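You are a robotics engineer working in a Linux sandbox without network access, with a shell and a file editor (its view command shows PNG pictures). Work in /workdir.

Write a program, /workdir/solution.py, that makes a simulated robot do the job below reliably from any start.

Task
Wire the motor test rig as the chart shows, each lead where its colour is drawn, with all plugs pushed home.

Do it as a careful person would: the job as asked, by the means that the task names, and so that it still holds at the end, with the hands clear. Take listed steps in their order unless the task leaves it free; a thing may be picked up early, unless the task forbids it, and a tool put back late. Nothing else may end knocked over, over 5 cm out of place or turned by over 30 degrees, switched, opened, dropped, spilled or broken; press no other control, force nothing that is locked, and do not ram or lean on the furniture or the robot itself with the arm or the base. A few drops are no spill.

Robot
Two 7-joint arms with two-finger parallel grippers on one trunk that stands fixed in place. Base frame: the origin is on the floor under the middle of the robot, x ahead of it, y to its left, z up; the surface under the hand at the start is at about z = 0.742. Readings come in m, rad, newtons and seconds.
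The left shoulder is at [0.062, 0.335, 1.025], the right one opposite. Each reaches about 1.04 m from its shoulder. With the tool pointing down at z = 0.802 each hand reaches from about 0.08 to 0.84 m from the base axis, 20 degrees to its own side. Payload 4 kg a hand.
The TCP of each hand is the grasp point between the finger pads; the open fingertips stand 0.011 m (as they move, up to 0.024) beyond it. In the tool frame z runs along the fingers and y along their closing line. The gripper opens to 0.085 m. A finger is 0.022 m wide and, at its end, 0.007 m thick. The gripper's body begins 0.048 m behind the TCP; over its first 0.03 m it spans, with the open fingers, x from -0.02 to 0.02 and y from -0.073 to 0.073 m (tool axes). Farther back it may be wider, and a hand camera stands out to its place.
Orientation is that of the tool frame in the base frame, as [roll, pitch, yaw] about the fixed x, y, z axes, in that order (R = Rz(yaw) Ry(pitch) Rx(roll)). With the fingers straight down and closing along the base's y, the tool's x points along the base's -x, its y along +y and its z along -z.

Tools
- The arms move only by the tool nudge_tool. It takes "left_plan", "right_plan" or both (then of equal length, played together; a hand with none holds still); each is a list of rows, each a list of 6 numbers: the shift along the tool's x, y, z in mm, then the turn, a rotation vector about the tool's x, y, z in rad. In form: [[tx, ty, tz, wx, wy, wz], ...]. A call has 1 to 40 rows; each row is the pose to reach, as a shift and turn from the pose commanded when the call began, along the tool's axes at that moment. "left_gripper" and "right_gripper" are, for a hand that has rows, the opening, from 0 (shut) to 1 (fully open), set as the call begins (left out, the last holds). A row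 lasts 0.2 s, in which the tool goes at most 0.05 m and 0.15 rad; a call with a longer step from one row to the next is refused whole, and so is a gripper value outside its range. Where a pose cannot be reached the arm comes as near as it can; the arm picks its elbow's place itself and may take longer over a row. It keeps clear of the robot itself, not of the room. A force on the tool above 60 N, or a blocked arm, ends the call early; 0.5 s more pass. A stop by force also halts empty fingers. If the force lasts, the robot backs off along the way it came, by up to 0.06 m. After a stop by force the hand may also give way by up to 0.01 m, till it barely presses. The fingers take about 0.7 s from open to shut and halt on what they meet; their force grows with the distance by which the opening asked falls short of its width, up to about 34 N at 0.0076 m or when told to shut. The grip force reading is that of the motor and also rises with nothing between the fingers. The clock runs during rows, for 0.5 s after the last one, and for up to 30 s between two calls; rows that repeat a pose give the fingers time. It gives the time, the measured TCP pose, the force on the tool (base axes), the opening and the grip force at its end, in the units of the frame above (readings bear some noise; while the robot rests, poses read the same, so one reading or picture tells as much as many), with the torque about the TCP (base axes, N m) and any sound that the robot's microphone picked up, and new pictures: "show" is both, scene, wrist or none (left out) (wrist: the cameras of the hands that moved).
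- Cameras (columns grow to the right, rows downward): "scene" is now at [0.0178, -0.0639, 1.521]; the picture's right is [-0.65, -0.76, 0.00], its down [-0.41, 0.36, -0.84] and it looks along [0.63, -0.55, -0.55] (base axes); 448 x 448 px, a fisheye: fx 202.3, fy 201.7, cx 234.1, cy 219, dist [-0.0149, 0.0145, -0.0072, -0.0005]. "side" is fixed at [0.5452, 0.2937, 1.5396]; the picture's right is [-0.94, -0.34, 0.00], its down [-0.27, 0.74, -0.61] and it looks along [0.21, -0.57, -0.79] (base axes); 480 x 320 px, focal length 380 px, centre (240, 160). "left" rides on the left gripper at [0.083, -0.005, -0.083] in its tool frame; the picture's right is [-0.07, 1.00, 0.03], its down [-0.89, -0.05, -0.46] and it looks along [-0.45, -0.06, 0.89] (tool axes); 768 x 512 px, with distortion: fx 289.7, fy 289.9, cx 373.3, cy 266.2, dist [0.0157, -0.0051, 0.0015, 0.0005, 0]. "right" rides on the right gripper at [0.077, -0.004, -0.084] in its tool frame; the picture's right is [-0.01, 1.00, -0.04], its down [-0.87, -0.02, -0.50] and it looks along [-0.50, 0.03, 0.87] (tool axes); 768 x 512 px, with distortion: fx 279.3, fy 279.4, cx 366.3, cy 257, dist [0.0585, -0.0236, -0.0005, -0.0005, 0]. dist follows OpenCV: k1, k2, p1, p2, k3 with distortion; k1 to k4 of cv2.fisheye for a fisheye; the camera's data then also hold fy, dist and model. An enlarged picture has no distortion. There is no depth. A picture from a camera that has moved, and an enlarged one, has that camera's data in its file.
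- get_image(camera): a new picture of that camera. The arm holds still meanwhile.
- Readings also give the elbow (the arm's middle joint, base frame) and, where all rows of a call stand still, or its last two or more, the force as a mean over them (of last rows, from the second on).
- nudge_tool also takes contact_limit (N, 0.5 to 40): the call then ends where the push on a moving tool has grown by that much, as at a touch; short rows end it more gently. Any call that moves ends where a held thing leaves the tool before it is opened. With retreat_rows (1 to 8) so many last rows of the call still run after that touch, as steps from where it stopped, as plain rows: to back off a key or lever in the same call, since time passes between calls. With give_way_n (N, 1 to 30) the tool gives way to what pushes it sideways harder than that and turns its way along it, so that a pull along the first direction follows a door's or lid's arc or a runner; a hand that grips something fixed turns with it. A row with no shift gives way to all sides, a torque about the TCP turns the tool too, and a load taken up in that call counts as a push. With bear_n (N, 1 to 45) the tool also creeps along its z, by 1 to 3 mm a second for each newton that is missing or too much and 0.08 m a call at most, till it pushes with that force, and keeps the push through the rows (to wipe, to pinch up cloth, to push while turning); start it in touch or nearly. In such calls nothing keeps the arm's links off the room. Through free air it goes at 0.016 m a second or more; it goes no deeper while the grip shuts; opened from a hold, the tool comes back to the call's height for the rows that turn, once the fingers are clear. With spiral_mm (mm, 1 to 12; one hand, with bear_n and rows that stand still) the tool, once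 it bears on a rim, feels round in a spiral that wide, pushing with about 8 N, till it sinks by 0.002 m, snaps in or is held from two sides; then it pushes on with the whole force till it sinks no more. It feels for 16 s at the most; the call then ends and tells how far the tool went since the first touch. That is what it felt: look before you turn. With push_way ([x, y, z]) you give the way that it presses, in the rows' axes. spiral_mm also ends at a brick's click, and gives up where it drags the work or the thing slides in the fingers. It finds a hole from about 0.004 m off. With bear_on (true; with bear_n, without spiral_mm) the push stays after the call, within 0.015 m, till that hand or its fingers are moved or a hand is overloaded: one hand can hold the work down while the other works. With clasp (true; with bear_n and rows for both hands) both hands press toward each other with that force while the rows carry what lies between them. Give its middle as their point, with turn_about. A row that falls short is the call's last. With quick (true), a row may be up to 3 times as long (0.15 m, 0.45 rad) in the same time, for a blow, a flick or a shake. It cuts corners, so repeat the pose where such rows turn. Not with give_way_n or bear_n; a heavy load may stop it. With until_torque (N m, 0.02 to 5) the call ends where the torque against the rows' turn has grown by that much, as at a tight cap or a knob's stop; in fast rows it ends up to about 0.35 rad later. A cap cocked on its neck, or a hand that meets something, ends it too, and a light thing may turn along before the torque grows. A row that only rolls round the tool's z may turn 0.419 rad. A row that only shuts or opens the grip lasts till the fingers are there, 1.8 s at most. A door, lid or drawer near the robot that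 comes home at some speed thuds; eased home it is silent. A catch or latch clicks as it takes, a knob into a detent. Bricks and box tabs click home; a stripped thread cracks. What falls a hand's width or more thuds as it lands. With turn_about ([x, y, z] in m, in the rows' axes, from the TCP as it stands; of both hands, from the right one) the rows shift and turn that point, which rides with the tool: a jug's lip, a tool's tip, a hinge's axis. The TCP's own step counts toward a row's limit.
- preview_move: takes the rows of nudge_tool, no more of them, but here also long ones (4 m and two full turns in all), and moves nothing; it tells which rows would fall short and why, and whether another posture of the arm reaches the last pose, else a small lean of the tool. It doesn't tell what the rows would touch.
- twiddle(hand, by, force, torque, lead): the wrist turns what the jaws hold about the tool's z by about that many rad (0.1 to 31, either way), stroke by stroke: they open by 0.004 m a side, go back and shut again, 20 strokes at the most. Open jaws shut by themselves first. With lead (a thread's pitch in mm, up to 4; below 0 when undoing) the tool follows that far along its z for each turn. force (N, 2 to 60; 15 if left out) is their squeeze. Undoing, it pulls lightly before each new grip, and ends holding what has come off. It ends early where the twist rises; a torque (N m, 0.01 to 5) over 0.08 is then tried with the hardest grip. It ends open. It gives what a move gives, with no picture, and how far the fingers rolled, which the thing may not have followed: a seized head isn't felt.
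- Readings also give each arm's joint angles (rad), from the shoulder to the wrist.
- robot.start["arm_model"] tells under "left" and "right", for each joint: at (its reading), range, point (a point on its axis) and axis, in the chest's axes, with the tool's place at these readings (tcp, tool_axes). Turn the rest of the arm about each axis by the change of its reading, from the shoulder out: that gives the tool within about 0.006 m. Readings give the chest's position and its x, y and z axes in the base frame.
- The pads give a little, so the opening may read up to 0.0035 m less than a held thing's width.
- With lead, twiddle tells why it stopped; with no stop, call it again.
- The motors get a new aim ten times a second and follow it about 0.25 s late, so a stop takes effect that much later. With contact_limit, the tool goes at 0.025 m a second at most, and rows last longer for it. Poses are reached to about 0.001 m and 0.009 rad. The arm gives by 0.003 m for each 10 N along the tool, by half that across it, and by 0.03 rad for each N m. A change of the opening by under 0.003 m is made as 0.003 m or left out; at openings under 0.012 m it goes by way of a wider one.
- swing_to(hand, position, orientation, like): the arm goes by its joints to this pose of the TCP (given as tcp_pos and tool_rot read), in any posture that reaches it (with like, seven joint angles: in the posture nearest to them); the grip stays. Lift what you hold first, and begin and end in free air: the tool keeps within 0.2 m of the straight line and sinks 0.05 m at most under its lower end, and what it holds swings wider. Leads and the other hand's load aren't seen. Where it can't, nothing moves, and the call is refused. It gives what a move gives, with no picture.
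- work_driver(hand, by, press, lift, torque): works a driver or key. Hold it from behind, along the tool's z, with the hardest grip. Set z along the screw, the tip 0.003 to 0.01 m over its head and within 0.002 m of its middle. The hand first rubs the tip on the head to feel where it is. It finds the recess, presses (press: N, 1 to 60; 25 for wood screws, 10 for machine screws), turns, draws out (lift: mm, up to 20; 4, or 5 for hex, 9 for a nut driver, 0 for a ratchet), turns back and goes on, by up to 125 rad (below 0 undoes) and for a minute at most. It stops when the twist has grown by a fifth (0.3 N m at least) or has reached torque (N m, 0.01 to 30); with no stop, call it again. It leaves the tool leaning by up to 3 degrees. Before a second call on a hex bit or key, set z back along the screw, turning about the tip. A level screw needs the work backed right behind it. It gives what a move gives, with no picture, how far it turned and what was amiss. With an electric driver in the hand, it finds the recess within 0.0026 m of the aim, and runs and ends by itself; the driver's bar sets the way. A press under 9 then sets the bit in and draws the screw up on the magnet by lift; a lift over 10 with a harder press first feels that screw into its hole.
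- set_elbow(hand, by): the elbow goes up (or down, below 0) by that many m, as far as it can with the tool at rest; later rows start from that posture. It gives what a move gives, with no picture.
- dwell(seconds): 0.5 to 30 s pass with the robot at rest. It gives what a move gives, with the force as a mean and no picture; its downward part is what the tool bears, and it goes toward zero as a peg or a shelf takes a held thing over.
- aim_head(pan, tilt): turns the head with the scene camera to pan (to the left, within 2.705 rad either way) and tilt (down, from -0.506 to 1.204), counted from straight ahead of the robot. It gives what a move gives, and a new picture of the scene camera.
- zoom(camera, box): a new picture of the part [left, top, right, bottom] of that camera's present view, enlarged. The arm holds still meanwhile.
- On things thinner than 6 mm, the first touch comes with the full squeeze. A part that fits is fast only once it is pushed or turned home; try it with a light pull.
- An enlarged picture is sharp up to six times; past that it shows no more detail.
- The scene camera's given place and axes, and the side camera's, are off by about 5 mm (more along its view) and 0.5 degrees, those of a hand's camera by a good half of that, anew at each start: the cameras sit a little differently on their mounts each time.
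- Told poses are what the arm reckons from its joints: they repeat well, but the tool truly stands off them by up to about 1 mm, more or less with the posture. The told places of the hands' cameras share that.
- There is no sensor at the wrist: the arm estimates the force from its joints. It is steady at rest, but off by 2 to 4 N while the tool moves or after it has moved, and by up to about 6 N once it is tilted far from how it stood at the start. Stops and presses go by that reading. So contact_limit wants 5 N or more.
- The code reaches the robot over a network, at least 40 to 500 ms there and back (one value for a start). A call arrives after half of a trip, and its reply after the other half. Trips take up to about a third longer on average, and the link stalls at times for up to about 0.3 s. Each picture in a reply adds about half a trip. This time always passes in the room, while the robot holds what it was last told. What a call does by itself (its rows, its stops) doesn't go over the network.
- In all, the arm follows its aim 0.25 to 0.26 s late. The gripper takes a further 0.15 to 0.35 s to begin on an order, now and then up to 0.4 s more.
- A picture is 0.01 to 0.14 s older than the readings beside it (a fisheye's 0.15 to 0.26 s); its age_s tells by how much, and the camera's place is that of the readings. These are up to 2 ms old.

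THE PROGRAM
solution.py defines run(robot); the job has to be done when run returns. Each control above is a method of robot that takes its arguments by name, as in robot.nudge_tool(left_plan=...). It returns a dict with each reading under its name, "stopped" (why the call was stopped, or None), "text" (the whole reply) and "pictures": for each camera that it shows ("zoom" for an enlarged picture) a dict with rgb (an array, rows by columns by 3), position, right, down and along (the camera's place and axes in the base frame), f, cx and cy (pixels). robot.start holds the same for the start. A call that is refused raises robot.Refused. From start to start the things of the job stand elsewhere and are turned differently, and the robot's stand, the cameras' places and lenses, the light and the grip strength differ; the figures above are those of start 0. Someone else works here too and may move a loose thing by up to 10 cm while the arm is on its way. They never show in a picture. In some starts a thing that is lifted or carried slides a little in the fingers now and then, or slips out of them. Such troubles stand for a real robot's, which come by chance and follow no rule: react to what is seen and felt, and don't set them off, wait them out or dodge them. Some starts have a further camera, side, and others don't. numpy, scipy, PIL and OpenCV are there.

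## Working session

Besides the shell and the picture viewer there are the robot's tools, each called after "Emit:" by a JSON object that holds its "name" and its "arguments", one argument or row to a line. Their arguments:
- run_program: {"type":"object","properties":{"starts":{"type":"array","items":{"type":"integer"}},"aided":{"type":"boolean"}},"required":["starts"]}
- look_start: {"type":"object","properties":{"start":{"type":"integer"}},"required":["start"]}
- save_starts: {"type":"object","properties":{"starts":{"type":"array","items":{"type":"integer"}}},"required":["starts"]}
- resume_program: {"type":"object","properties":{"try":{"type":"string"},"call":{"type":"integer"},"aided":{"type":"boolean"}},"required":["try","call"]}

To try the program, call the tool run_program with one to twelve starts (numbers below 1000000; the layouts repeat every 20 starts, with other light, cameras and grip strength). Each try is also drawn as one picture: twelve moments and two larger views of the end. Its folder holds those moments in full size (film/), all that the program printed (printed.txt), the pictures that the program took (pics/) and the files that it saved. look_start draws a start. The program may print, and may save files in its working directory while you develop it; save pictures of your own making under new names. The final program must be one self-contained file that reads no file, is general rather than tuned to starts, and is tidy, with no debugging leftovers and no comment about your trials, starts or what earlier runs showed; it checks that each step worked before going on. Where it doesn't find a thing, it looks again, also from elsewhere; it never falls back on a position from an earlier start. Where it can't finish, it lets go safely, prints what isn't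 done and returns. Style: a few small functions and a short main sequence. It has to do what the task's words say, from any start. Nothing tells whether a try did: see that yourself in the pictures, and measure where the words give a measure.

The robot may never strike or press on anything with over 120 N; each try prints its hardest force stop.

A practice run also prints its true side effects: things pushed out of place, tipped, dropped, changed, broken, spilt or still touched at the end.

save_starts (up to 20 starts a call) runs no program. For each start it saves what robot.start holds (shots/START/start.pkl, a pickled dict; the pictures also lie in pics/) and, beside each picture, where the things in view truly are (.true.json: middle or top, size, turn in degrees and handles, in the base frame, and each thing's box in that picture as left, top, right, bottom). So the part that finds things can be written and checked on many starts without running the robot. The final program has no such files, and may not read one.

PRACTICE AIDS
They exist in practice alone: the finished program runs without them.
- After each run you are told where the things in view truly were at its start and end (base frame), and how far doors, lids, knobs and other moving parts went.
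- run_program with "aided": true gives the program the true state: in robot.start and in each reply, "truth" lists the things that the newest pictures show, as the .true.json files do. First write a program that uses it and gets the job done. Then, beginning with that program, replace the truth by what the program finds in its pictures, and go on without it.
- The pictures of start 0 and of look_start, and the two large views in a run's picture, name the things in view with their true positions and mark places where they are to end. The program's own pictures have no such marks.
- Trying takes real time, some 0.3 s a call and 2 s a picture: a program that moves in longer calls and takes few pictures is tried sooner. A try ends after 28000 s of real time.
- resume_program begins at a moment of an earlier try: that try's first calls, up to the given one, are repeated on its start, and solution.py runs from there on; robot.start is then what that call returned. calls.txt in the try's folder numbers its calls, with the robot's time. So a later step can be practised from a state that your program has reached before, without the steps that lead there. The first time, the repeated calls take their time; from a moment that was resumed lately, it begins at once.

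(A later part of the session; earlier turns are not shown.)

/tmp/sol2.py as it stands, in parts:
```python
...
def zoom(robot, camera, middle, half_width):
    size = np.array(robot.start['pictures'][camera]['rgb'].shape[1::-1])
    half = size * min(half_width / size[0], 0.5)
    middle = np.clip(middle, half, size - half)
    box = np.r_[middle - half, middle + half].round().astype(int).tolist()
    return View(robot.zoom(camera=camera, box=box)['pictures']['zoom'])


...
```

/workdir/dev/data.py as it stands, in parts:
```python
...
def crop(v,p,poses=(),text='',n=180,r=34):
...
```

```bash
cd /workdir; cat dev/src/70_hands.py dev/src/80_job.py
```

```text
# ---------------------------------------------------------------- handling plugs

CARRY_HEIGHT, HOIST_HEIGHT = 125, 440


def close_gently(arm):
    """Shuts the fingers in stages, drawing back by as much as their tips reach out meanwhile."""
    for opening in np.arange(arm.width - 10, 20, -10):
        if arm.width < opening + 11:
            arm.move(arm.aim @ pose((fingertip(arm.width) - fingertip(opening)) * Z))
        arm.grip(opening)
    arm.grip(0)


def pick(arm, grasp, tolerance):
    """Takes a plug, if the fingers come that near their aim, and lifts it a little. Returns its pose in the hand."""
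    arm.grip(grasp.opening)
    arm.travel(arm.above(grasp.tool, max(CARRY_HEIGHT, grasp.tool[2, 3] + 45)))
    arm.move(pose(30 * Z) @ grasp.tool)
    if arm.move(grasp.tool, step=4, contact_limit=8):
        if apart(arm.tool, grasp.tool)[0] > tolerance:
            raise Setback('something is in the way of the fingers')
        arm.move(pose(Z) @ arm.aim)
    close_gently(arm)
    miss = difference(arm.tool, grasp.tool)[0] * [1, 0, 1]
    if arm.width < (6 if grasp.opening > 16 else 1.5):
        let_go(arm)
        raise Setback('the fingers missed the plug')
    lift, pull = (45, 40) if (grasp.tool @ grasp.held)[2, 2] < -0.9 else (22, SNAG)     # an upright plug may sit tight
    arm.move(pose(lift * Z) @ arm.aim, step=5, contact_limit=pull)
    return pose(miss) @ grasp.held


def see_in_hand(arm, held, colour):
    """The pose in the hand of a plug that is held by its body, as the hand's camera sees it unless cords hide it."""
    if not 9 < arm.width < 18:
        raise Setback('the plug has slipped')
    view = arm.picture(carry(arm.tool @ held, 15 * Z)[0], 45)
    view.camera = np.linalg.inv(arm.tool) @ view.camera
    matcher = Matcher(view, arm.grey, held[:3, 3])

    def judge(poses, blur):
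        shift, slant, roll = (np.linalg.norm(poses[:, :3, i] - held[:3, i], axis=1) for i in (3, 2, 1))
        doubt = np.log1p(shift ** 2 / 2 + (slant / 0.07) ** 2) + (roll / 0.6) ** 2 + poses[:, 1, 3] ** 2 / 3
        # A brightly lit end alone looks like a whole plug that is seen end on.
        end_on = ramp(np.linalg.norm(unit(poses[:, :3, 3] - view.camera[:3, 3]) - poses[:, :3, 2], axis=1), 0.18, 0.09)
        return matcher.fits(poses, colour, blur) - (0.05 + 0.13 * end_on) * doubt

    pivot = carry(held, GRIP * Z)
    starts = np.r_[pose(pivot, np.outer(range(-32, 33, 4), Y)) @ pose(-pivot) @ held,
                   nudged(held, RANDOM.normal(size=(16, 7)) * np.outer(range(16), (0.3, 0, 0.3, 0, 0.7, 0, 1.5)))]
    poses = refine(judge, starts, (1.5, 0.3, 1.5, 0, 4, 0, 6), (1.5, 1, 1, 0.7, 0.5, 0.3, 0.3, 0.2))
    best = best_apart(judge, poses, 0.5, 1)
    return best[0] if judge(best, 0.5)[0] > 0.25 else held


def let_go(arm, play=PLAY):
    """Opens the fingers and draws them out from under any cord."""
    arm.grip(min(arm.width + play, FULL_OPENING))
    arm.move(pose(25 * Z) @ arm.aim, step=7)
    arm.move(pose(15 * Z) @ arm.aim @ pose(-30 * Z), step=10, opening=min(arm.width + 20, FULL_OPENING))
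    arm.rise(CARRY_HEIGHT + 15)


def withdraw(arm):
    """Gently puts down what the hand holds, right where it is, and lifts the open hand clear."""
    if arm.holding:
        drop = min(arm.terrain.finger_gaps(arm.tool, arm.width + PLAY, 5), arm.terrain.room(arm.tool))
        arm.move(pose(-max(drop - 6, 0) * Z) @ arm.aim, step=5, contact_limit=SNAG)
    if arm.shut:        # even empty fingers may have shut round a cord
        let_go(arm)
    arm.rise(CARRY_HEIGHT + 15)


def laying_poses(arm, held, spot):
    """Tool poses that lay the held plug on a spot, and their costs: low where it lies flat and points away."""
    inward = arm.inward(spot)
    turn, lean, aside = np.transpose(list(product(range(0, 360, 20), range(-10, 51, 10), range(-40, 41, 10))))
    leans = pose(turn=np.outer(lean, np.cross(Z, inward)) + np.outer(aside, inward))
    tools = leans @ pose(turn=np.outer(turn, Z)) @ pose(turn=180 * X)
    tools[:, :3, 3] = spot - (tools @ held)[:, :3, 3]
    lift = 1.5 - np.minimum(arm.terrain.gaps(tools @ held, PLUG_POINTS, 1),
                            arm.terrain.finger_gaps(tools, arm.width + PLAY, 3))
    tools[:, 2, 3] += lift
    pins = (tools @ held)[:, :3, 2]
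    costs = lift / 4 + 1.5 * (pins @ inward + 1) ** 2 + 3 * abs(pins[:, 2]) + 99 * (arm.terrain.room(tools) < 8)
    return [(costs[i] + 0.8 * arm.posture(tools[i])[1] + 0.2 * reach_cost(arm, tools[i]), tools[i])
            for i in np.argsort(costs)[:500]]


def lay_down(arm, held, spot):
    """Lays the held plug on a spot. Returns its pose there."""
    cost, tool = min(laying_poses(arm, held, spot), key=lambda choice: choice[0])
    if cost > 99:
        raise Setback('there is no way to lay the plug down')
    arm.travel(arm.above(tool, spot[2] + 85), contact_limit=SNAG)
    if not arm.holding:
        raise Setback('the plug has left the fingers')
    arm.move(tool, step=5, contact_limit=8)
    laid = arm.tool @ held
    let_go(arm)
    return laid


def put_aside(arm, held, spots):
    """Lays the held plug on a spot or, where cords hold it back, nearer to the sockets. Returns where it was left."""
    place = arm.tool[:3, 3]
    for spot in [*spots, np.clip(place, (-280, 170, 0), (280, 170, 0)), LEDGES[abs(LEDGES - place)[:, 0].argmin()]]:
        if arm.holding:
            with suppress(Setback):
                return lay_down(arm, held, spot)
    left = arm.tool @ held
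    withdraw(arm)
    return pose(-arm.terrain.gaps(left, PLUG_POINTS, 1) * Z) @ left


def hoist(arm, spot):
    """Lifts a whole lead clear by the held plug and lets it hang over the mat, beside a spot."""
    arm.rise(HOIST_HEIGHT - 100, contact_limit=SNAG)
    tools = pose(turn=np.outer((0, 20, 40, 60), np.cross(Z, arm.inward(spot)))) @ arm.aim
    for place in (arm.aim[:2, 3], spot[:2] - [200 * np.sign(spot[0]), 0]):
        tools[:, :3, 3] = *place, HOIST_HEIGHT
        arm.travel(min(tools, key=lambda tool: arm.posture(tool)[1]), contact_limit=SNAG)


def insert(arm, grasp, colour, socket):
    """Puts the held plug into a socket as far as it goes freely, feeling for the hole if need be, and lets go."""
    held = see_in_hand(arm, grasp.held, colour)
    plan = min(insertions(arm, grasp._replace(held=held), [socket], leeway=4), key=COST, default=None)
    if plan is None:
        raise Setback('the plug has turned too far in the fingers')
    arm.travel(pose(60 * Z) @ plan.seated @ np.linalg.inv(held), contact_limit=SNAG)
    arm.snapped = False
    for width, enough in ((3, 8.5), (5, 12)):
        arm.move(pose(34 * Z) @ plan.seated @ np.linalg.inv(held), step=5, contact_limit=SNAG)
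        held = see_in_hand(arm, held, colour)
        tool = plan.seated @ np.linalg.inv(held)
        if arm.terrain.gaps(tool, HAND_POINTS, 5) < -3:
            break
        arm.move(pose(23 * Z) @ tool, step=4, contact_limit=8)
        arm.move(arm.aim @ np.linalg.inv(arm.tool) @ tool, step=1.5, contact_limit=7)
        if 7.5 < arm.tool[2, 3] - tool[2, 3] < 24:
            arm.play([arm.aim] * 3, bear_n=16, spiral_mm=width, push_way=(-arm.aim[2, :3]).tolist())
        if arm.snapped or arm.tool[2, 3] - tool[2, 3] < enough:
            return let_go(arm, 5)
    arm.move(pose(45 * Z) @ arm.aim, step=5, contact_limit=SNAG)
    raise Setback('the pin did not find the socket')


def point_at(arm, place):
    """Brings the shut fingers over a place, as upright as they reach. Returns the pose in which they would touch it."""
    inward = arm.inward(place)
    tools = [facing(place, -Z - lean * inward, -inward) @ pose(-fingertip(0) * Z) for lean in (0, 0.1, 0.2, 0.3, 0.45)]
    tool = next((tool for tool in tools if reach_cost(arm, tool) < np.inf), tools[-1])
    arm.travel(arm.above(tool, CARRY_HEIGHT + (10 if arm.shut else 45)))
    if not arm.shut:
        arm.grip(0)
    if arm.holding:
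        raise Setback('a cord is between the fingers')
    arm.move(pose(20 * Z) @ tool)
    return tool


def tip_height(arm, place):
    """How high the shut fingers' tips stand over a place."""
    return (place - carry(arm.tool, fingertip(0) * Z)[0]) @ arm.tool[:3, 2] - 5 * abs(arm.tool[:2, 2]).sum()


def push_in(arm, place, low):
    """Loads the plug under the fingers little by little, only lightly while it could tip over. Tells if it gave way.

    The arm strays outward under load, so it is led inward, and it rocks from side to side lest the pin bind.
    Once the plug snaps in or stands that low, it gets little more load, lest a cord under it be crushed.
    """
    start, inward = arm.aim, arm.inward(place)
    aside, most, sliding, arm.snapped = 0.7 * np.cross(inward, Z), 43, False, False
    for step in range(1, 23):
        stopped = arm.move(pose(step * (0.4 * inward - 2 * Z) + aside) @ start, step=1)
        proud = tip_height(arm, place)
        if sliding := sliding or arm.snapped or proud < low:
            most = min(most, max(arm.push + 5.5, 19))
        else:
            aside = -aside
        if stopped or proud < 0.3 or arm.push > np.interp(proud, (6.5, 9), (most, 15)):
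            break
    return sliding


def press(arm, socket, firm):
    """Presses a socket's plug in with the shut fingers and feels if it stays home, wiping off cords that lie on it.

    Only a firm press gives its whole force to a plug that is nearly home and does not budge.
    Returns how far the plug stands proud: 0 if it is home, None if there is no plug.
    """
    place, inward = SOCKETS[socket] + 30 * Z, arm.inward(SOCKETS[socket])
    tool, pushed = point_at(arm, place), False
    for wipe in (0, 11, -11, 0, None):
        arm.move(pose(-13 * Z) @ tool, step=3, contact_limit=8)
        proud = tip_height(arm, place)
        if proud < 1 or wipe is None or (proud > 12.5 if wipe else pushed):
            return None if proud < -2 else 0 if proud < 1 else proud
        if wipe:
            arm.move(pose(13 * inward + wipe * np.cross(inward, Z) - 2 * Z) @ arm.aim, step=4)
            arm.move(pose(8 * Z) @ arm.aim, step=4)
        else:
            pushed = push_in(arm, place, min(proud - 0.8, 3.2) if firm else 3.2)
        arm.move(pose((proud + 6) * Z) @ tool, step=8)


def twist(arm, socket, by):
    """Loosens a plug and turns it in its socket, so that its sleeve draws out a cord that is caught under it."""
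    tool = facing(SOCKETS[socket] + (21 + FINGERTIP) * Z, -Z, Y)
    arm.grip(24)
    arm.travel(arm.above(tool, CARRY_HEIGHT))
    if not arm.move(tool, step=4, contact_limit=8):
        arm.grip(0)
        for lift in range(6, 20, 2):
            if arm.tool[2, 3] < tool[2, 3] + 4:
                arm.move(pose(lift * Z) @ tool, step=1.5)
        arm.move(pose(5 * Z) @ tool, step=2)
        arm.twiddle(by)
    let_go(arm, 4)


def feel_height(arm):
    """Corrects the rig's height by touching its top beside the nearest sockets, until two touches agree."""
    heights = []
    for place in sorted(SOCKETS - 24 * Y, key=lambda place: np.linalg.norm(carry(arm.rig, place) - arm.shoulder))[:6]:
        arm.move(pose(-10 * Z) @ point_at(arm, place), step=1, contact_limit=8)
        height = tip_height(arm, place)
        arm.rise(CARRY_HEIGHT + 10)
        if abs(height) < 2.5 and any(abs(height - other) < 0.7 for other in heights):
            arm.rig = arm.rig @ pose(height * Z)
            return
        heights.append(height)


def clear_socket(arm, socket):
    """Pushes cords off a socket. Returns whether there were any."""
    for sweeps in range(3):
        way = cord_across(arm, socket)
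        if way is None:
            return sweeps > 0
        way = way * (-1) ** (sweeps // 2) * [17, 21, 0]
        tool = point_at(arm, SOCKETS[socket] - way + Z)
        tool = pose((1 - arm.terrain.finger_gaps(tool, 0, 1)).clip(0, 6) * Z) @ tool
        arm.move(tool, step=4, contact_limit=8)
        arm.move(pose(2 * way) @ arm.aim, step=4, contact_limit=8)
        arm.rise(CARRY_HEIGHT + 10)
    return True


# ---------------------------------------------------------------- the job

PATIENCE = 8    # how many tries a plug gets before its lead is laid out afresh; a search of the bench counts as three
TIME_ALLOWED = 9000     # seconds, after which no further lead is begun


class Job:
    """What is known of the work so far, and the arm that is at work."""

    def __init__(self, robot):
        self.robot, self.terrain = robot, Terrain()
        self.arms = [Arm(robot, side, self.terrain) for side in ('left', 'right')]
        self.arm = self.chart = None
        self.ready = []             # the arms that know just where the rig stands
        self.filled = set()         # sockets with their plug pushed home
        self.to_pull = {}           # sockets whose plug has to come out again, and how far it stands proud
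        self.disturbed = set()      # sockets that have been worked on since they were last felt
        self.seen = []              # what may be loose plugs
        self.tried = []             # poses in which the tool has gripped, or of plugs that it could not grip
        self.patience = PATIENCE
        self.detour = 5             # the cost of laying a plug out: it grows when that was tried, and falls otherwise

    def get_bearings(self):
        for arm in self.arms:
            arm.park()
        rig = find_rig(self.robot)
        self.chart = read_chart(self.robot, rig)
        for arm in self.arms:
            arm.rig = rig
        far, near = sorted(self.arms, key=lambda arm: -np.linalg.norm(carry(rig, 100 * Y) - arm.shoulder))
        self.attempt(self.prepare, far)
        self.prepare(near)
        for x in (-260, 0, 260):
            with suppress(Setback):
                self.scan(np.array([x, 150, 0]), 135, range(5))

    def prepare(self, arm):
        self.use(arm)
        calibrate(arm)
        feel_height(arm)
        self.ready.append(arm)

    def use(self, arm):
        """Sets an arm to work, with the other one out of its way."""
        if self.arm not in (None, arm):
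            self.arm.park()
        self.arm = arm

    def open_sockets(self, colour):
        return [socket for socket in range(10) if self.chart[socket] == colour and socket not in self.filled]

    def open_colours(self):
        return set(filter(self.open_sockets, range(5)))

    def priority(self, colour):
        """How soon a lead is wired: sooner if it is black and so hard to find again, later if it would cover plugs."""
        left, right = SOCKETS[self.chart == colour, 0]
        others = self.open_colours() - {colour}
        covered = sum(left - 20 < plug.pose[0, 3] < right + 20 and plug.pose[1, 3] < 135
                      for plug in distinct(self.seen) if plug.fit > 0.3 and plug.colour in others)
        urgency = max((self.urgency(plug) for plug in self.seen if plug.colour == colour), default=0)
        return urgency + 0.2 * (colour == 0) - 0.12 * covered

    def tries(self, plug):
        return sum(np.linalg.norm((tool - plug.pose)[:2, 3]) < 25 for tool in self.tried)

    def urgency(self, plug):
        """Sure, untried plugs go first; of those, the ones that would be dragged, get covered or hold a lead back."""
        far = ramp(np.linalg.norm(SOCKETS[self.chart == plug.colour] - plug.pose[:3, 3], axis=1).min(), 200, 500)
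        in_front, upright = plug.pose[1, 3] < 135, plug.pose[2, 2] < -0.9
        return min(plug.fit, 0.55) - 0.06 * self.tries(plug) + 0.3 * far + 0.07 * in_front + 0.25 * upright

    def scan(self, target, radius, colours):
        """Renews what is known of the plugs round a place. Returns the pictures' matchers and the plugs found."""
        self.seen = [plug for plug in self.seen
                     if plug.colour not in colours or np.linalg.norm(plug.pose[:2, 3] - target[:2]) > 52]
        matchers, space = look_round(self.arm, target, radius), self.terrain.space(target, 1.1 * radius, 0.85 * radius)
        found = [plug for colour in colours for plug in find_plugs(matchers, self.terrain, space, colour)]
        found = distinct(plug for plug in found if plug.fit > 0.05 and not self.socket_under(plug) & self.filled)
        self.seen += found
        return matchers, found

    def socket_under(self, plug):
        return set(np.flatnonzero(np.linalg.norm(SOCKETS + 20 * Z - plug.pose[:3, 3], axis=1) < 13))

    def inspect(self, colour, least):
        """Looks closely at the likeliest plugs of a colour, until one fits that well at least.

        Returns it with points on the cords and plugs round it, or None.
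        """
        def likely(plugs):
            plugs = [plug for plug in plugs if plug.colour == colour and plug.fit - 0.04 * self.tries(plug) > least]
            return sorted(plugs, key=self.urgency, reverse=True)

        for _ in range(4):
            for rough in likely(self.seen)[:1]:
                matchers, found = self.scan(rough.pose[:3, 3], 62, self.open_colours())
                for plug in likely(plug for plug in found if apart(plug.pose, rough.pose)[0] < 15 + 35 * plug.fit):
                    others = [carry(other.pose, PLUG_POINTS) for other in found
                              if other is not plug and other.fit > 0.3]
                    return plug, np.concatenate([cord_points(matchers, plug.pose)] + others)

    def locate(self, colour):
        """Inspects the next plug of a colour. Where none is known the bench is searched, and poorer fits will do."""
        for socket in self.to_pull.keys() & self.open_sockets(colour):
            return standing_plug(self.arm, self.terrain, colour, SOCKETS[socket] + (15 + self.to_pull[socket]) * Z)
        middle = SOCKETS[self.chart == colour, 0].mean() + RANDOM.uniform(-40, 40)
        places = [(middle + x, y, 0) for x, y in product((0, -250, 250, -500, 500), (110, 20, 250))
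                  if abs(middle + x) < 400]
        places.sort(key=lambda place: np.hypot(place[0] - middle, 2.2 * (place[1] - 110)))
        for place, least in zip([None] + places, np.linspace(0.3, 0.06, 1 + len(places))):
            with suppress(Setback):
                if place:
                    self.patience -= 3 / len(places)
                    self.scan(np.array(place), 125, [colour])
                if found := self.inspect(colour, least):
                    return found
        raise Setback(f'no {COLOURS[colour]} plug was found')

    def plan(self, colour):
        """Finds a plug and plans what to do with it, changing arms if the other one does much better."""
        for change in (5, np.inf):
            plug, clutter = self.locate(colour)
            candidates = grasps(self.terrain, plug.pose, clutter, self.tried)
            sockets = [] if self.socket_under(plug) else self.open_sockets(colour)
            plans = {arm: best_plan(arm, candidates, sockets, self.detour) for arm in self.ready}
            arm = min(plans, key=lambda arm: min(plans[arm].cost, 99) + (0 if arm is self.arm else change))
            if arm is self.arm:
                break
            self.use(arm)
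        if plans[arm].grasp is None:
            self.tried.append(plug.pose)
            raise Setback('the plug cannot be gripped where it lies')
        return plug, plans[arm]

    def advance(self, colour, hoisting):
        """Puts a plug of a colour into its socket, or lays it where that can be done."""
        plug, plan = self.plan(colour)
        if plan.socket is not None and apart(plug.pose, plan.seated)[0] > 40 and clear_socket(self.arm, plan.socket):
            plug, plan = self.plan(colour)
        arm, sockets = self.arm, np.flatnonzero(self.chart == colour)
        halfway = (SOCKETS[sockets].mean(0) + plug.pose[:3, 3]) / 2
        anchor = next((SOCKETS[socket] for socket in sockets if socket in self.filled), halfway)
        spots = [free_spot(arm, anchor)] if plan.socket is None else []
        self.tried.append(plan.grasp.tool)
        self.detour += 1.5 if spots else -1.5
        self.disturbed |= self.socket_under(plug)
        held = pick(arm, plan.grasp, 9 if spots else 4)
        self.seen = [other for other in self.seen if other is not plug]
        with suppress(Setback):
            arm.rise(CARRY_HEIGHT, contact_limit=SNAG)
            if not spots:
                self.disturbed.add(plan.socket)
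                return insert(arm, plan.grasp._replace(held=held), colour, plan.socket)
            if hoisting:
                hoist(arm, spots[0])
        self.seen.append(Plug(put_aside(arm, held, spots), colour, 1))

    def push_home(self, socket):
        """Presses a socket's plug home, if it has one, turning it to and fro if it stays proud. Notes the outcome."""
        for turns, by in enumerate((1.7, -3.4, 5.1, -6.8, None)):
            proud = press(self.arm, socket, firm=turns > 1)
            self.note(socket, proud == 0, proud)
            self.arm.rise(CARRY_HEIGHT + 10)
            if not (by and proud and proud < 9):
                break
            twist(self.arm, socket, by)
        if proud is None:       # its lead may hang on the fingers
            self.arm.grip(30)
            self.arm.rise(300, contact_limit=25)

    def note(self, socket, done, proud):
        """Notes that a socket is done, or else that it is empty (proud is None) or that its plug has to come out."""
        self.filled.discard(socket)
        self.to_pull.pop(socket, None)
        if done:
            self.filled.add(socket)
            self.start_afresh()
        elif proud is None:     # its plug may lie beside it
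            self.seen.append(Plug(facing(SOCKETS[socket], X, Y), self.chart[socket], 0.4))
        else:
            self.to_pull[socket] = proud
        self.terrain.chart(self.filled)

    def start_afresh(self):
        self.tried, self.patience, self.detour = [], PATIENCE, 5

    def attempt(self, step, *arguments):
        """Does a step and tells whether it worked. If not, the hand gently puts down what it holds and draws back."""
        with suppress(Setback, self.robot.Refused):
            step(*arguments)
            return True
        for arm in self.arms:
            with suppress(Setback, self.robot.Refused):
                withdraw(arm)
        return False

    def try_plug(self, colour, hoisting=False):
        self.attempt(self.advance, colour, hoisting)
        while self.disturbed:
            self.attempt(self.push_home, self.disturbed.pop())

    def wire(self, colour):
        """Works on a lead. Where an end stays caught, the other end is unplugged to draw it free, then a neighbour."""
        own = set(np.flatnonzero(self.chart == colour))
        for holders in (own, self.filled - own, set()):
            self.start_afresh()
            while self.open_sockets(colour) and self.patience > 0:
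                self.patience -= 1
                self.try_plug(colour)
            if self.open_sockets(colour) and holders & self.filled:
                empty = self.open_sockets(colour)[0]
                socket = min(holders & self.filled, key=lambda socket: abs(socket - empty) + 2 * RANDOM.random())
                self.note(socket, False, 0)
                self.try_plug(self.chart[socket], hoisting=socket in own)

    def wire_all(self):
        """Works on each open lead, then feels every socket, since cords can pull plugs out. Tells if all are home."""
        waiting = self.open_colours()
        while waiting and self.arm.time < TIME_ALLOWED:
            colour = max(waiting, key=self.priority)
            waiting.remove(colour)
            self.wire(colour)
        return all([self.attempt(self.push_home, socket) for socket in range(10)]) and not self.open_colours()

    def report(self):
        missing = [socket + 1 for socket in range(10) if socket not in self.filled]
        if missing:
            print(f'Not done: no plug is home in the sockets {missing}, counted from the supply.')
        else:
            print('All plugs are home.')


def run(robot):
    job = Job(robot)
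    if any(job.attempt(job.get_bearings) for _ in range(3)):
        for _ in range(4):
            if job.wire_all():
                break
    for arm in job.arms:
        job.attempt(arm.park)
    job.report()
```

```bash
cd /workdir; python3 -c "
from PIL import Image
import glob,os
fs=sorted(glob.glob('runs/041_start709/pics/*zoom.png'), key=lambda f:int(os.path.basename(f).split('_')[0]))[-12:]
print(fs)
W=420
im=Image.new('RGB',(4*W,3*W))
for i,f in enumerate(fs):
    im.paste(Image.open(f).resize((W,W)),((i%4)*W,(i//4)*W))
im.save('view/a.png')
"
```

```text
['runs/041_start709/pics/817_zoom.png', 'runs/041_start709/pics/847_zoom.png', 'runs/041_start709/pics/849_zoom.png', 'runs/041_start709/pics/851_zoom.png', 'runs/041_start709/pics/853_zoom.png', 'runs/041_start709/pics/876_zoom.png', 'runs/041_start709/pics/878_zoom.png', 'runs/041_start709/pics/880_zoom.png', 'runs/041_start709/pics/882_zoom.png', 'runs/041_start709/pics/892_zoom.png', 'runs/041_start709/pics/897_zoom.png', 'runs/041_start709/pics/902_zoom.png']
```

View /workdir/view/a.png

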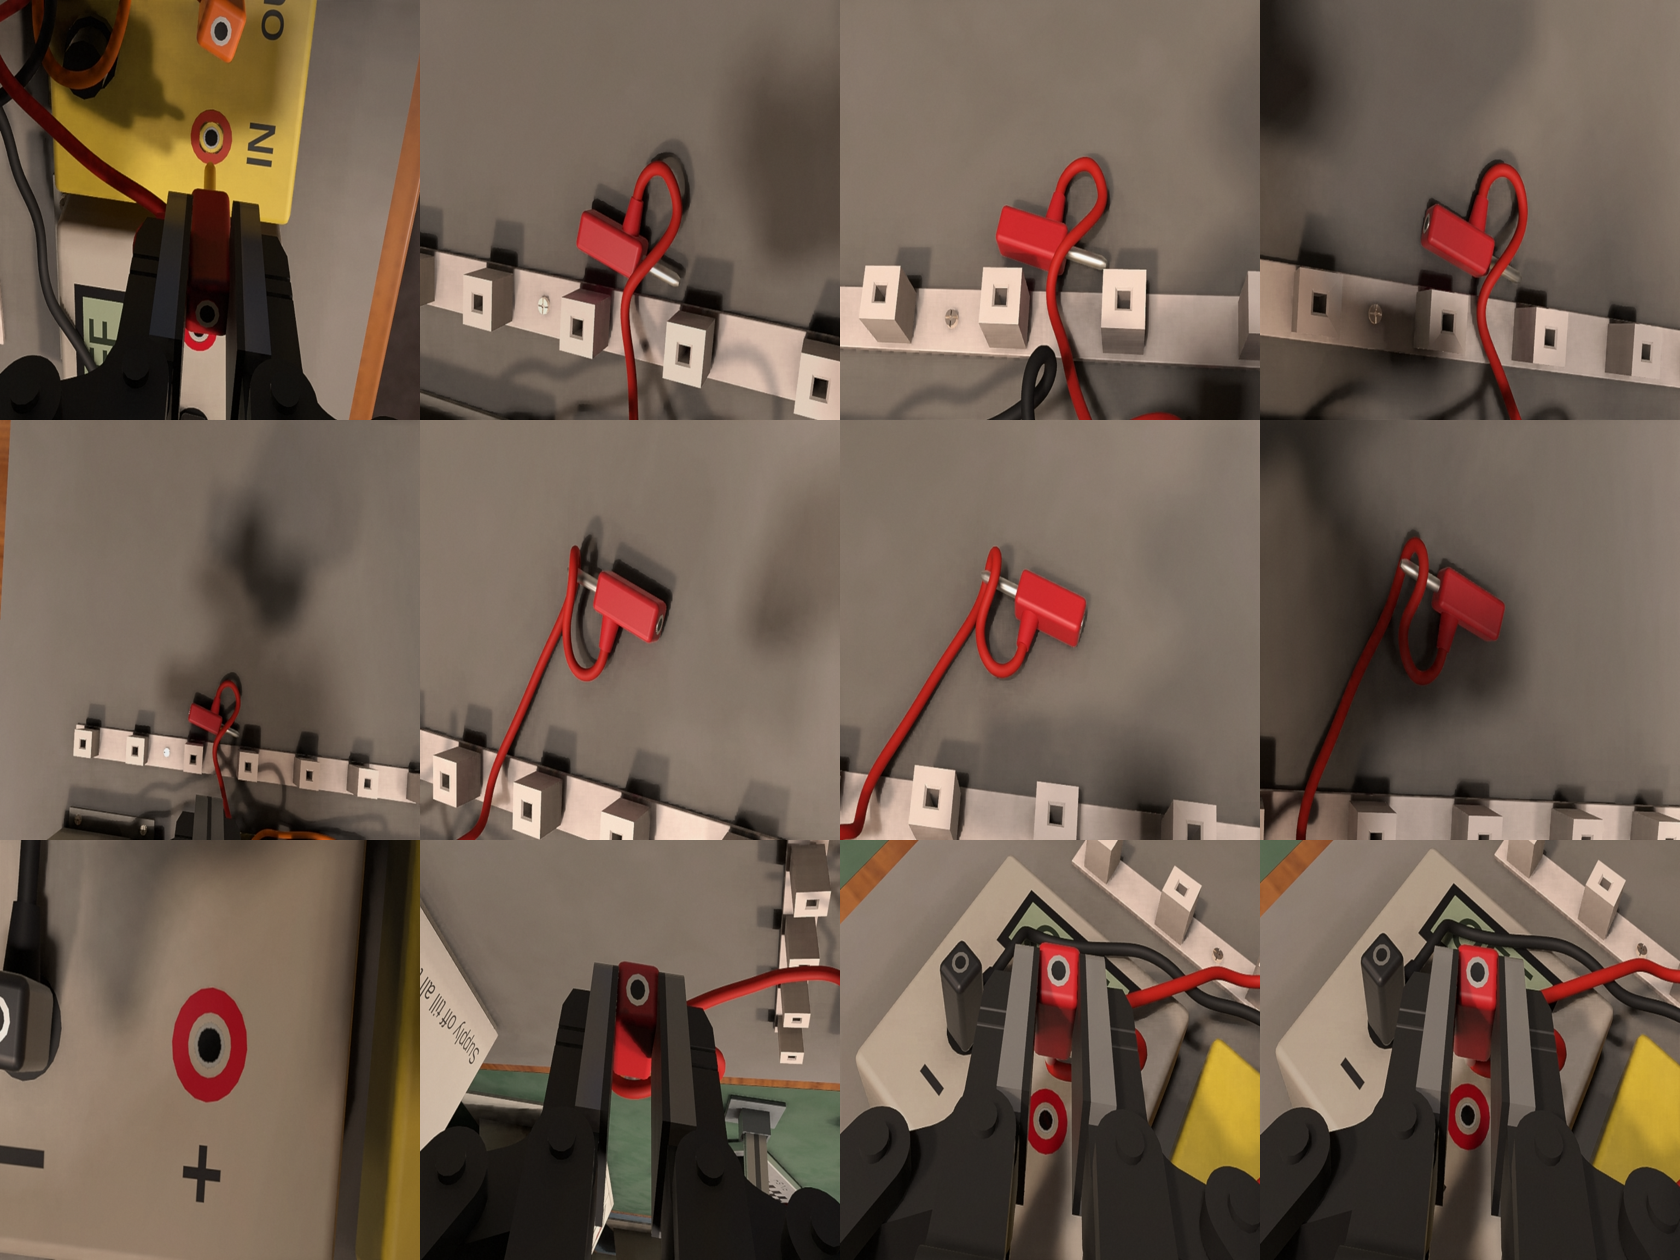

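```bash
cd /workdir; python3 -c "
from PIL import Image, ImageDraw
import glob,os,json,numpy as np
fs=sorted(glob.glob('runs/041_start709/pics/*zoom.png'), key=lambda f:int(os.path.basename(f).split('_')[0]))
P=np.array([0.565,-0.36,0.80])
out=[]
for f in fs:
    j=json.load(open(f[:-3]+'json'))
    d=P-np.array(j['position']); z=d@j['along']
    w,h=Image.open(f).size
    u=j['cx']+j['f']*(d@j['right'])/z; v=j['cy']+j['f']*(d@j['down'])/z
    if z>0 and -0.1*w<u<1.1*w and -0.1*h<v<1.1*h: out.append(f)
print([os.path.basename(f) for f in out])
fs=out[-6:]
W=500
im=Image.new('RGB',(4*W,2*W))
for i,f in enumerate(fs):
    im.paste(Image.open(f).resize((W,W)),((i%3)*W,(i//3)*W)); ImageDraw.Draw(im).text(((i%3)*W+5,(i//3)*W+5),os.path.basename(f))
a=Image.open('runs/041_start709/film/11_1703s.png'); print(a.size)
s=a.size[0]/200
im.paste(a.crop((int(78*s),int(105*s),int(138*s),int(165*s))).resize((W,W),Image.BICUBIC),(3*W,0))
a=Image.open('runs/041_start702/film/07_1367s.png')
im.paste(a.crop((int(80*s),int(75*s),int(190*s),int(185*s))).resize((W,W),Image.BICUBIC),(3*W,W))
im.save('view/a.png')
"
```

```text
['011_zoom.png', '014_zoom.png', '021_zoom.png', '036_zoom.png', '074_zoom.png', '078_zoom.png', '083_zoom.png', '088_zoom.png', '093_zoom.png', '096_zoom.png', '130_zoom.png', '132_zoom.png', '328_zoom.png', '346_zoom.png', '492_zoom.png', '508_zoom.png']
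(640, 400)
```

View /workdir/view/a.png

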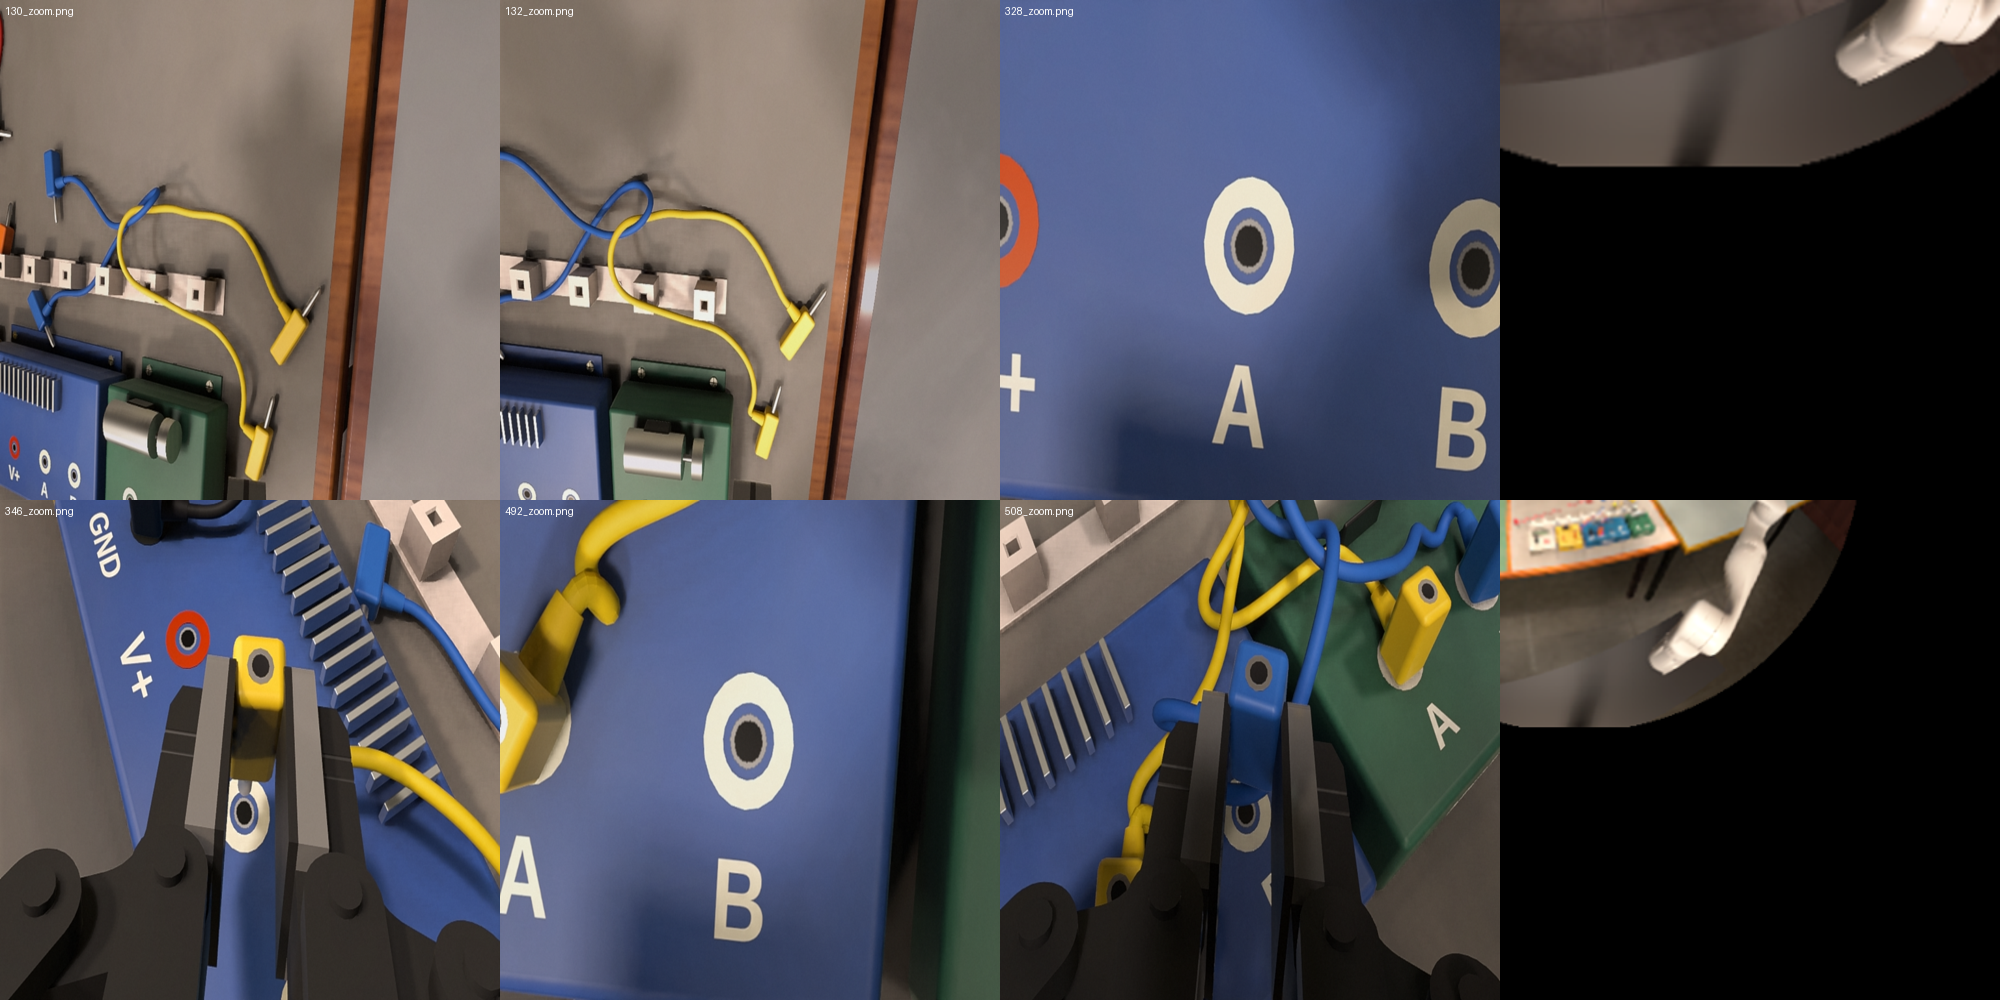

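```bash
cd /workdir; cat dev/dbg.py; head -c 2500 runs/039_start612/log.txt; grep -c . runs/039_start612/log.txt; ls runs/039_start612 | head -20
```

```text
# ---- development wrapper
import pickle as _pk, time as _tm, traceback as _tb
np.set_printoptions(precision=1, suppress=True, linewidth=200)
_L = open('log.txt', 'w'); _D = open('ev.pkl', 'wb'); _S = dict(t=0, n=0, views=[], text='', truth=None)
def _log(*a): print(f"[{_S['n']} {_S['t']:.0f}s]", *a, file=_L, flush=True)
def _pack(v): return dict(png=cv2.imencode('.jpg', v.rgb, [1, 96])[1], f=v.f, centre=v.centre, camera=v.camera)
def _ev(kind, **k): _pk.dump(dict(kind=kind, n=_S['n'], views=[_pack(v) for v in _S['views']], **k), _D); _D.flush()
def _wrap(owner, name, after=None, clear=False):
    old = owner[name] if isinstance(owner, dict) else getattr(owner, name)
    def new(*a, **k):
        if clear: _S['views'] = []
        r = old(*a, **k)
        after(r, *a, **k)
        return r
    owner.__setitem__(name, new) if isinstance(owner, dict) else setattr(owner, name, new)
def _p(p): return f"{COLOURS[p.colour]} {p.fit:.2f} at {p.pose[:3,3]} pin {p.pose[:3,2]} sl {p.pose[:3,0]}"
def _slant(h): return round(np.degrees(np.arctan2(h[0, 2], h[2, 2])), 1)
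_G = globals()
_wrap(Arm, 'picture', lambda r, *a: _S['views'].append(r))
_wrap(Setback, '__init__', lambda r, s, m: _log('SETBACK', m, '<', ' '.join(f.name for f in _tb.extract_stack()[-9:-2] if f.name not in ('new',))))
_sw = Arm.swing
def _swing(arm, tool, joints): _log('  swing', np.round(apart(arm.tool, tool)), arm.joints - joints, 'hold' * int(arm.holding), 'z', round(tool[2, 3]), 'lift', round(tool[2, 3] - _S['z'])); return _sw(arm, tool, joints)
_tp = Arm.take_posture
Arm.take_posture = lambda arm, tool, joints: (_S.update(z=tool[2, 3]), _tp(arm, tool, joints))
Arm.swing = _swing
def _play(r, arm, tools, *a, **k):
    if r or 'bear_n' in k or 'out of reach' in _S['text']:
        _log('  play', {x: k[x] for x in k if x != 'push_way'}, (r or '').split('hand): ')[-1].split(';')[0].replace('the force on the tool changed by as much as was asked', 'TOUCH').replace('it sank and bears again, or is held from two sides', 'SANK')[:80], 'OUT' * ('out of reach' in _S['text']), 'at', arm.tool[:3, 3], 'd', arm.tool[:3, 3] - tools[-1][:3, 3], 'F', arm.force @ arm.rig[:3, :3], 'w', round(arm.width, 1))
_wrap(Arm, 'play', _play)
_wrap(_G, 'read_chart', lambda r, *a: _log('chart', r))
_wrap(_G, 'calibrate', lambda r, arm: (_log('calibrated', arm.side, arm.rig[:3, 3], arm.grey), _S.update(views=[]), _ev('cal', side=arm.side, rig=arm.rig, mount=arm.mount, grey=arm.grey)))
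def _scan(r, job, target, radius, colours):
    if radius > 100: _log('SURVEY', target.round(), ' | '.join(f'{COLOURS[p.colour]} {p.fit:.2f} {p.pose[:3,3].round().astype(int)}' for p in r[1])); _ev('survey', plugs=[tuple(p) for p in r[1]], grey=job.arm.grey, target=target, colours=list(colours))
    else: _log('  scan', target.round(), ' | '.join(f'{COLOURS[p.colour]} {p.fit:.2f}' for p in r[1])); _ev('scan', plugs=[tuple(p) for p in r[1]], grey=job.arm.grey, target=target); _S['target'] = target
_wrap(Job, 'scan', _scan, True)
_wrap(_G, 'standing_plug', lambda *a: None, True)
_wrap(Job, 'locate', lambda r, job, c: (_log('INSPECT', job.arm.side, _p(r[0]), 'PULL' * bool(job.to_pull), 'moved', round(np.linalg.norm(_S['target'] - r[0].pose[:3, 3]))), _ev('inspect', plug=tuple(r[0]), rough=(pose(_S['target']), c, 1), clutter=np.float32(r[1]), grey=job.arm.grey, filled=job.filled)))
_wrap(Job, 'plan', lambda r, job, rough: (_log(f' plan {r[1].cost:.1f} grasp {r[1].grasp.cost:.1f} o{r[1].grasp.opening:.0f} sq{int(r[1].grasp.square)} slant', _slant(r[1].grasp.held), 'z', r[1].grasp.tool[:3, 2], 'socket', r[1].socket, None if r[1].socket is None else r[1].seated[:2, 0]), _S.update(views=[]), _ev('plan', grasp=tuple(r[1].grasp), socket=r[1].socket)))
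_wrap(_G, 'pick', lambda r, arm, g, t: _log(' picked w', round(arm.width, 1), 'miss', (r - g.held)[:3, 3], 'F', arm.force))
_wrap(Arm, 'read', lambda r, arm, reply: setattr(arm, 'force', np.array(reply[arm.side + '_wrist_force'])))
_th = tip_height; _S['steps'] = []
_wrap(_G, 'tip_height', lambda r, arm, p: _S['steps'].append(f"{arm.push:.0f}:{r:.1f}" + '*' * ('snap' in _S['text'].partition('heard:')[2])))
_pi = push_in
def push_in(arm, p, *a):
    _S['steps'] = _S['steps'][-1:]; r = _pi(arm, p, *a)
    _log('  pushed', round(_th(arm, p), 1), 'F', arm.push, r, *_S['steps']); return r
_wrap(Arm, 'twiddle', lambda r, arm, by: _log(' TWIST', by, [l for l in _S['text'].split('\n') if l.startswith(('fingers', 'stopped'))], round(arm.width, 1)))
_wrap(_G, 'put_aside', lambda r, *a: _log(' left', r[:3, 3]))
_wrap(_G, 'hoist', lambda *a: _log(' HOISTED'))
_wrap(Job, 'note', lambda r, j, s, d, p: s in j.to_pull and _log(' REJECT', s))
_wrap(Matcher, 'fits', lambda r, *a: _S.update(fit=r[0]))
_wrap(_G, 'see_in_hand', lambda r, arm, held, c: (_log(f" in hand {_S['fit']:.2f} d", (r - held)[:3, 3], 'tip(plug axes)', ((carry(r, TIP * Z) - carry(held, TIP * Z)) @ held[:3, :3])[0], 'slant', _slant(held), _slant(r), 'w', round(arm.width, 1)), _ev('hand', plug=(r, c, _S['fit']), held=held, grey=arm.grey, tool=arm.tool)), True)
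_wrap(_G, 'lay_down', lambda r, *a: _log(' laid', r[:3, 3], 'pin', r[:3, 2]))
_wrap(_G, 'press', lambda r, arm, s, *a: _log(' PRESS', s, r if r is None else round(r, 1), 'h', round(tip_height(arm, SOCKETS[s] + 30 * Z), 1), arm.snapped))
_wrap(_G, 'cord_across', lambda r, arm, s: (r is None or _log(' CORD across', s, r), _ev('socket', socket=s, way=r)), True)
_wrap(_G, 'feel_height', lambda r, arm: (_log(' felt', arm.rig[2, 3]), _ev('cal', side=arm.side, rig=arm.rig, mount=arm.mount, grey=arm.grey)))
_wrap(Job, '__init__', lambda r, job, robot: _S.update(job=job))
class _R:
    def __init__(s, r): s._r = r
    def __getattr__(s, n):
        f = getattr(s._r, n)
        if n in ('start', 'Refused'): return f
        def call(**k):
            _S['n'] += 1
            if _S['t'] > _S.get('cap', 4800): raise TimeoutError
            try: r = f(**k)
            except s._r.Refused as e: _log('  REFUSED', n, str(e)[:300]); raise
            if r.get('stopped') and n != 'nudge_tool': _log('  STOPPED', n, r['stopped'][:200], _S['job'].arm and _S['job'].arm.tool[:3].tolist())
            _S['t'] = r.get('time_s', _S['t']); _S['text'] = r.get('text', '')
            for l in _S['text'].split('\n'):
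                if 'sound' in l.lower() or 'heard' in l.lower(): _log('  ', l[:100])
            return r
        return call
_run = run
def run(robot):
    t = _tm.time()
    try: _run(_R(robot))
    except TimeoutError: print('TIME', sorted(_S['job'].filled))
    except Exception: _log(_tb.format_exc()); print(_tb.format_exc()[-600:])
    _S['cap'] = 1e9
    with suppress(Exception):
        assert "test" not in _G
        job = _S['job']; job.attempt(lambda: (_ for _ in ()).throw(Setback('end'))); _S['views'] = []
        for x in (-130, 130): job.arm.look(np.array([x, 70, 30]), 0.5 * Y - Z, 400, 150)
        _ev('end'); job.arm.park()
    _log('END real', round(_tm.time() - t), 'cpu', round(_tm.process_time())); print('sim', round(_S['t']), 'real', round(_tm.time() - t), 'cpu', round(_tm.process_time()))
[12 23s] chart [0 1 1 2 0 2 3 4 3 4]
[21 42s]   swing [2. 0.] [ 0.6 -0.1  0.8  0.  -0.3 -0.4  0.2]  z 152 lift 0
[30 59s]   swing [1. 0.] [-0.3  0.2 -0.4  1.1  0.9 -1.  -0.7]  z 185 lift 0
[33 66s]   swing [1. 0.] [-0.1  0.1 -0.6 -0.   0.5 -0.2 -0.1]  z 186 lift 0
[38 75s] calibrated left [ 598.2 -220.2  737. ] [125. 114.  98.]
[42 87s]   play {'contact_limit': 8} TOUCH  at [-220.   -25.1   64.3] d [ 0.  -1.1 10.5] F [-0.6 -0.8 -0.2] w 0.0
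[46 98s]   play {'contact_limit': 8} TOUCH  at [-179.6  -23.7   64.4] d [ 0.4  0.3 10.6] F [-1.1 -1.5 -0.2] w 0.0
[47 99s]  felt 737.6535910792261
[50 105s]   swing [1. 0.] [ 0.3 -0.3 -0.   1.3  0.5 -0.5 -1.4]  z 236 lift 19
[53 110s]   play {}  OUT at [-415.7 -120.9  226.1] d [197.6  82.1 -36.5] F [-1.6 -1.2  1.6] w 0.0
[53 110s]   swing [217.  17.] [ 0.2  0.4 -1.   0.5 -0.6 -1.6  0.1]  z 263 lift 0
[55 120s]   swing [1. 0.] [ 0.6  0.   0.8  0.  -0.2  0.   0.2]  z 307 lift 0
[66 143s]   swing [1. 0.] [ 0.7  0.1  1.   0.   0.8  0.5 -0.9]  z 158 lift 0
[70 151s]   swing [1. 0.] [-1.2 -0.1 -1.5 -0.  -0.6 -0.6  0.6]  z 156 lift 0
[74 161s]   swing [1. 1.] [ 0.3  0.1  0.6  0.  -0.5 -0.   0.4]  z 184 lift 0
[81 173s] calibrated right [ 597.8 -220.7  737.9] [181. 171. 149.]
[85 184s]   play {'contact_limit': 8} TOUCH  at [113.6 -23.2  63.5] d [0.6 0.8 9.8] F [-0.5 -1.1  1.1] w 0.0
[89 194s]   play {'contact_limit': 8} TOUCH  at [ 72.7 -23.5  63.6] d [-0.3  0.5  9.9] F [-0.9 -0.6  0.4] w 0.0
[90 196s]  felt 737.7391084078649
[96 203s] SURVEY [-260  150    0] orange 0.67 [-183   84    8] | black 0.60 [-219  173    5] | orange 0.08 [-197   86   10]
[102 221s]   swing [2. 0.] [ 0.3  0.1  0.6  0.  -0.5 -0.   0.3]  z 204 lift 0
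[104 223s] SURVEY [  0 150   0] orange 1.08 [ 45 154   6] | red 0.67 [119  98   6] | red 0.56 [-75 122  37] | black 0.50 [-54 166   6] | blue 0.49 [79 98  7]
[110 243s] SURVEY [260 150   0] yellow 0.99 [262 102   6] | yellow 0.99 [314 118   6] | blue 0.70 [283  54   8] | red 0.68 [119  98   6] | blue 0.10 [118  72   8]
[116 263s]   scan [-75. 122.  37.] red 1.00 | black 0.63
[116 263s] INSPECT right red 1.00 at [-75.7 122.3  36.2] pin [ 0.  0. -1.] sl [-0.  1.  0.]  moved 1
[116 263s]  plan 1.3 grasp 0.6 o20 sq1 slant 3.1 z [ 0.   0.1 -1. ] socket 2 [0. 1.]
[121 283s]   swing [1. 0.] [-0.9  0.2 -1.1  0.9  0.6 -0.9 -0. ]  z 172 lift 31
[129 301s]  picked w 12.0 miss [0.7 0.  0.8] F [1.5 1.1 0.1]
[131 303s]  in hand 0.41 d [-0.4 -0.3  0.1] tip(plug axes) [0.5 0.3 0.1] slant 3.1 3.1 w 12.0
[134 312s]  in hand 0.677
calls.txt
ev.pkl
film
film.png
log.txt
pics
printed.txt
solution.py
```

```bash
cd /workdir; cat runs/041_start702/pics/000_right.json; echo; cat runs/041_start702/pics/000_left.json; echo; ls runs/041_start702/pics | grep -v zoom; ls shots | head -50; awk '{print $4}' runs/041_start702/calls.txt | sort | uniq -c
```

```text
{"position": [0.3767, -0.6209, 1.102], "right": [-0.0828, 0.9966, 0.0079], "down": [0.9287, 0.0744, 0.3633], "along": [0.3615, 0.0375, -0.9316], "f": 278.4, "cx": 371.9, "cy": 263.1, "fy": 278.8, "dist": [0.0828, -0.0153, 0.0005, -0.0011, 0], "model": "radial", "age_s": 0.028}
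{"position": [0.4688, -0.0049, 1.1578], "right": [-0.0791, 0.996, -0.041], "down": [0.8572, 0.0889, 0.5074], "along": [0.509, 0.005, -0.8607], "f": 246.5, "cx": 372.1, "cy": 253.5, "fy": 246.5, "dist": [0.0256, -0.0033, -0.0001, 0.0001, 0], "model": "radial", "age_s": 0.034}
000_left.json
000_left.png
000_right.json
000_right.png
000_scene.json
000_scene.png
000_side.json
000_side.png
009_scene.json
009_scene.png
012_scene.json
012_scene.png
0
1
10
11
12
13
14
15
16
17
18
19
2
20
21
24
3
4
40
44
5
6
64
7
8
9
      2 aim_head
      2 dwell
   1413 nudge_tool
     36 swing_to
      4 twiddle
    204 zoom
```

Emit:
{"name": "save_starts", "arguments": {
  "starts": [702]
}}

```text
shots/702: start.pkl, pics/000_scene.true.json, pics/000_right.true.json, pics/000_left.true.json, pics/000_side.true.json
```

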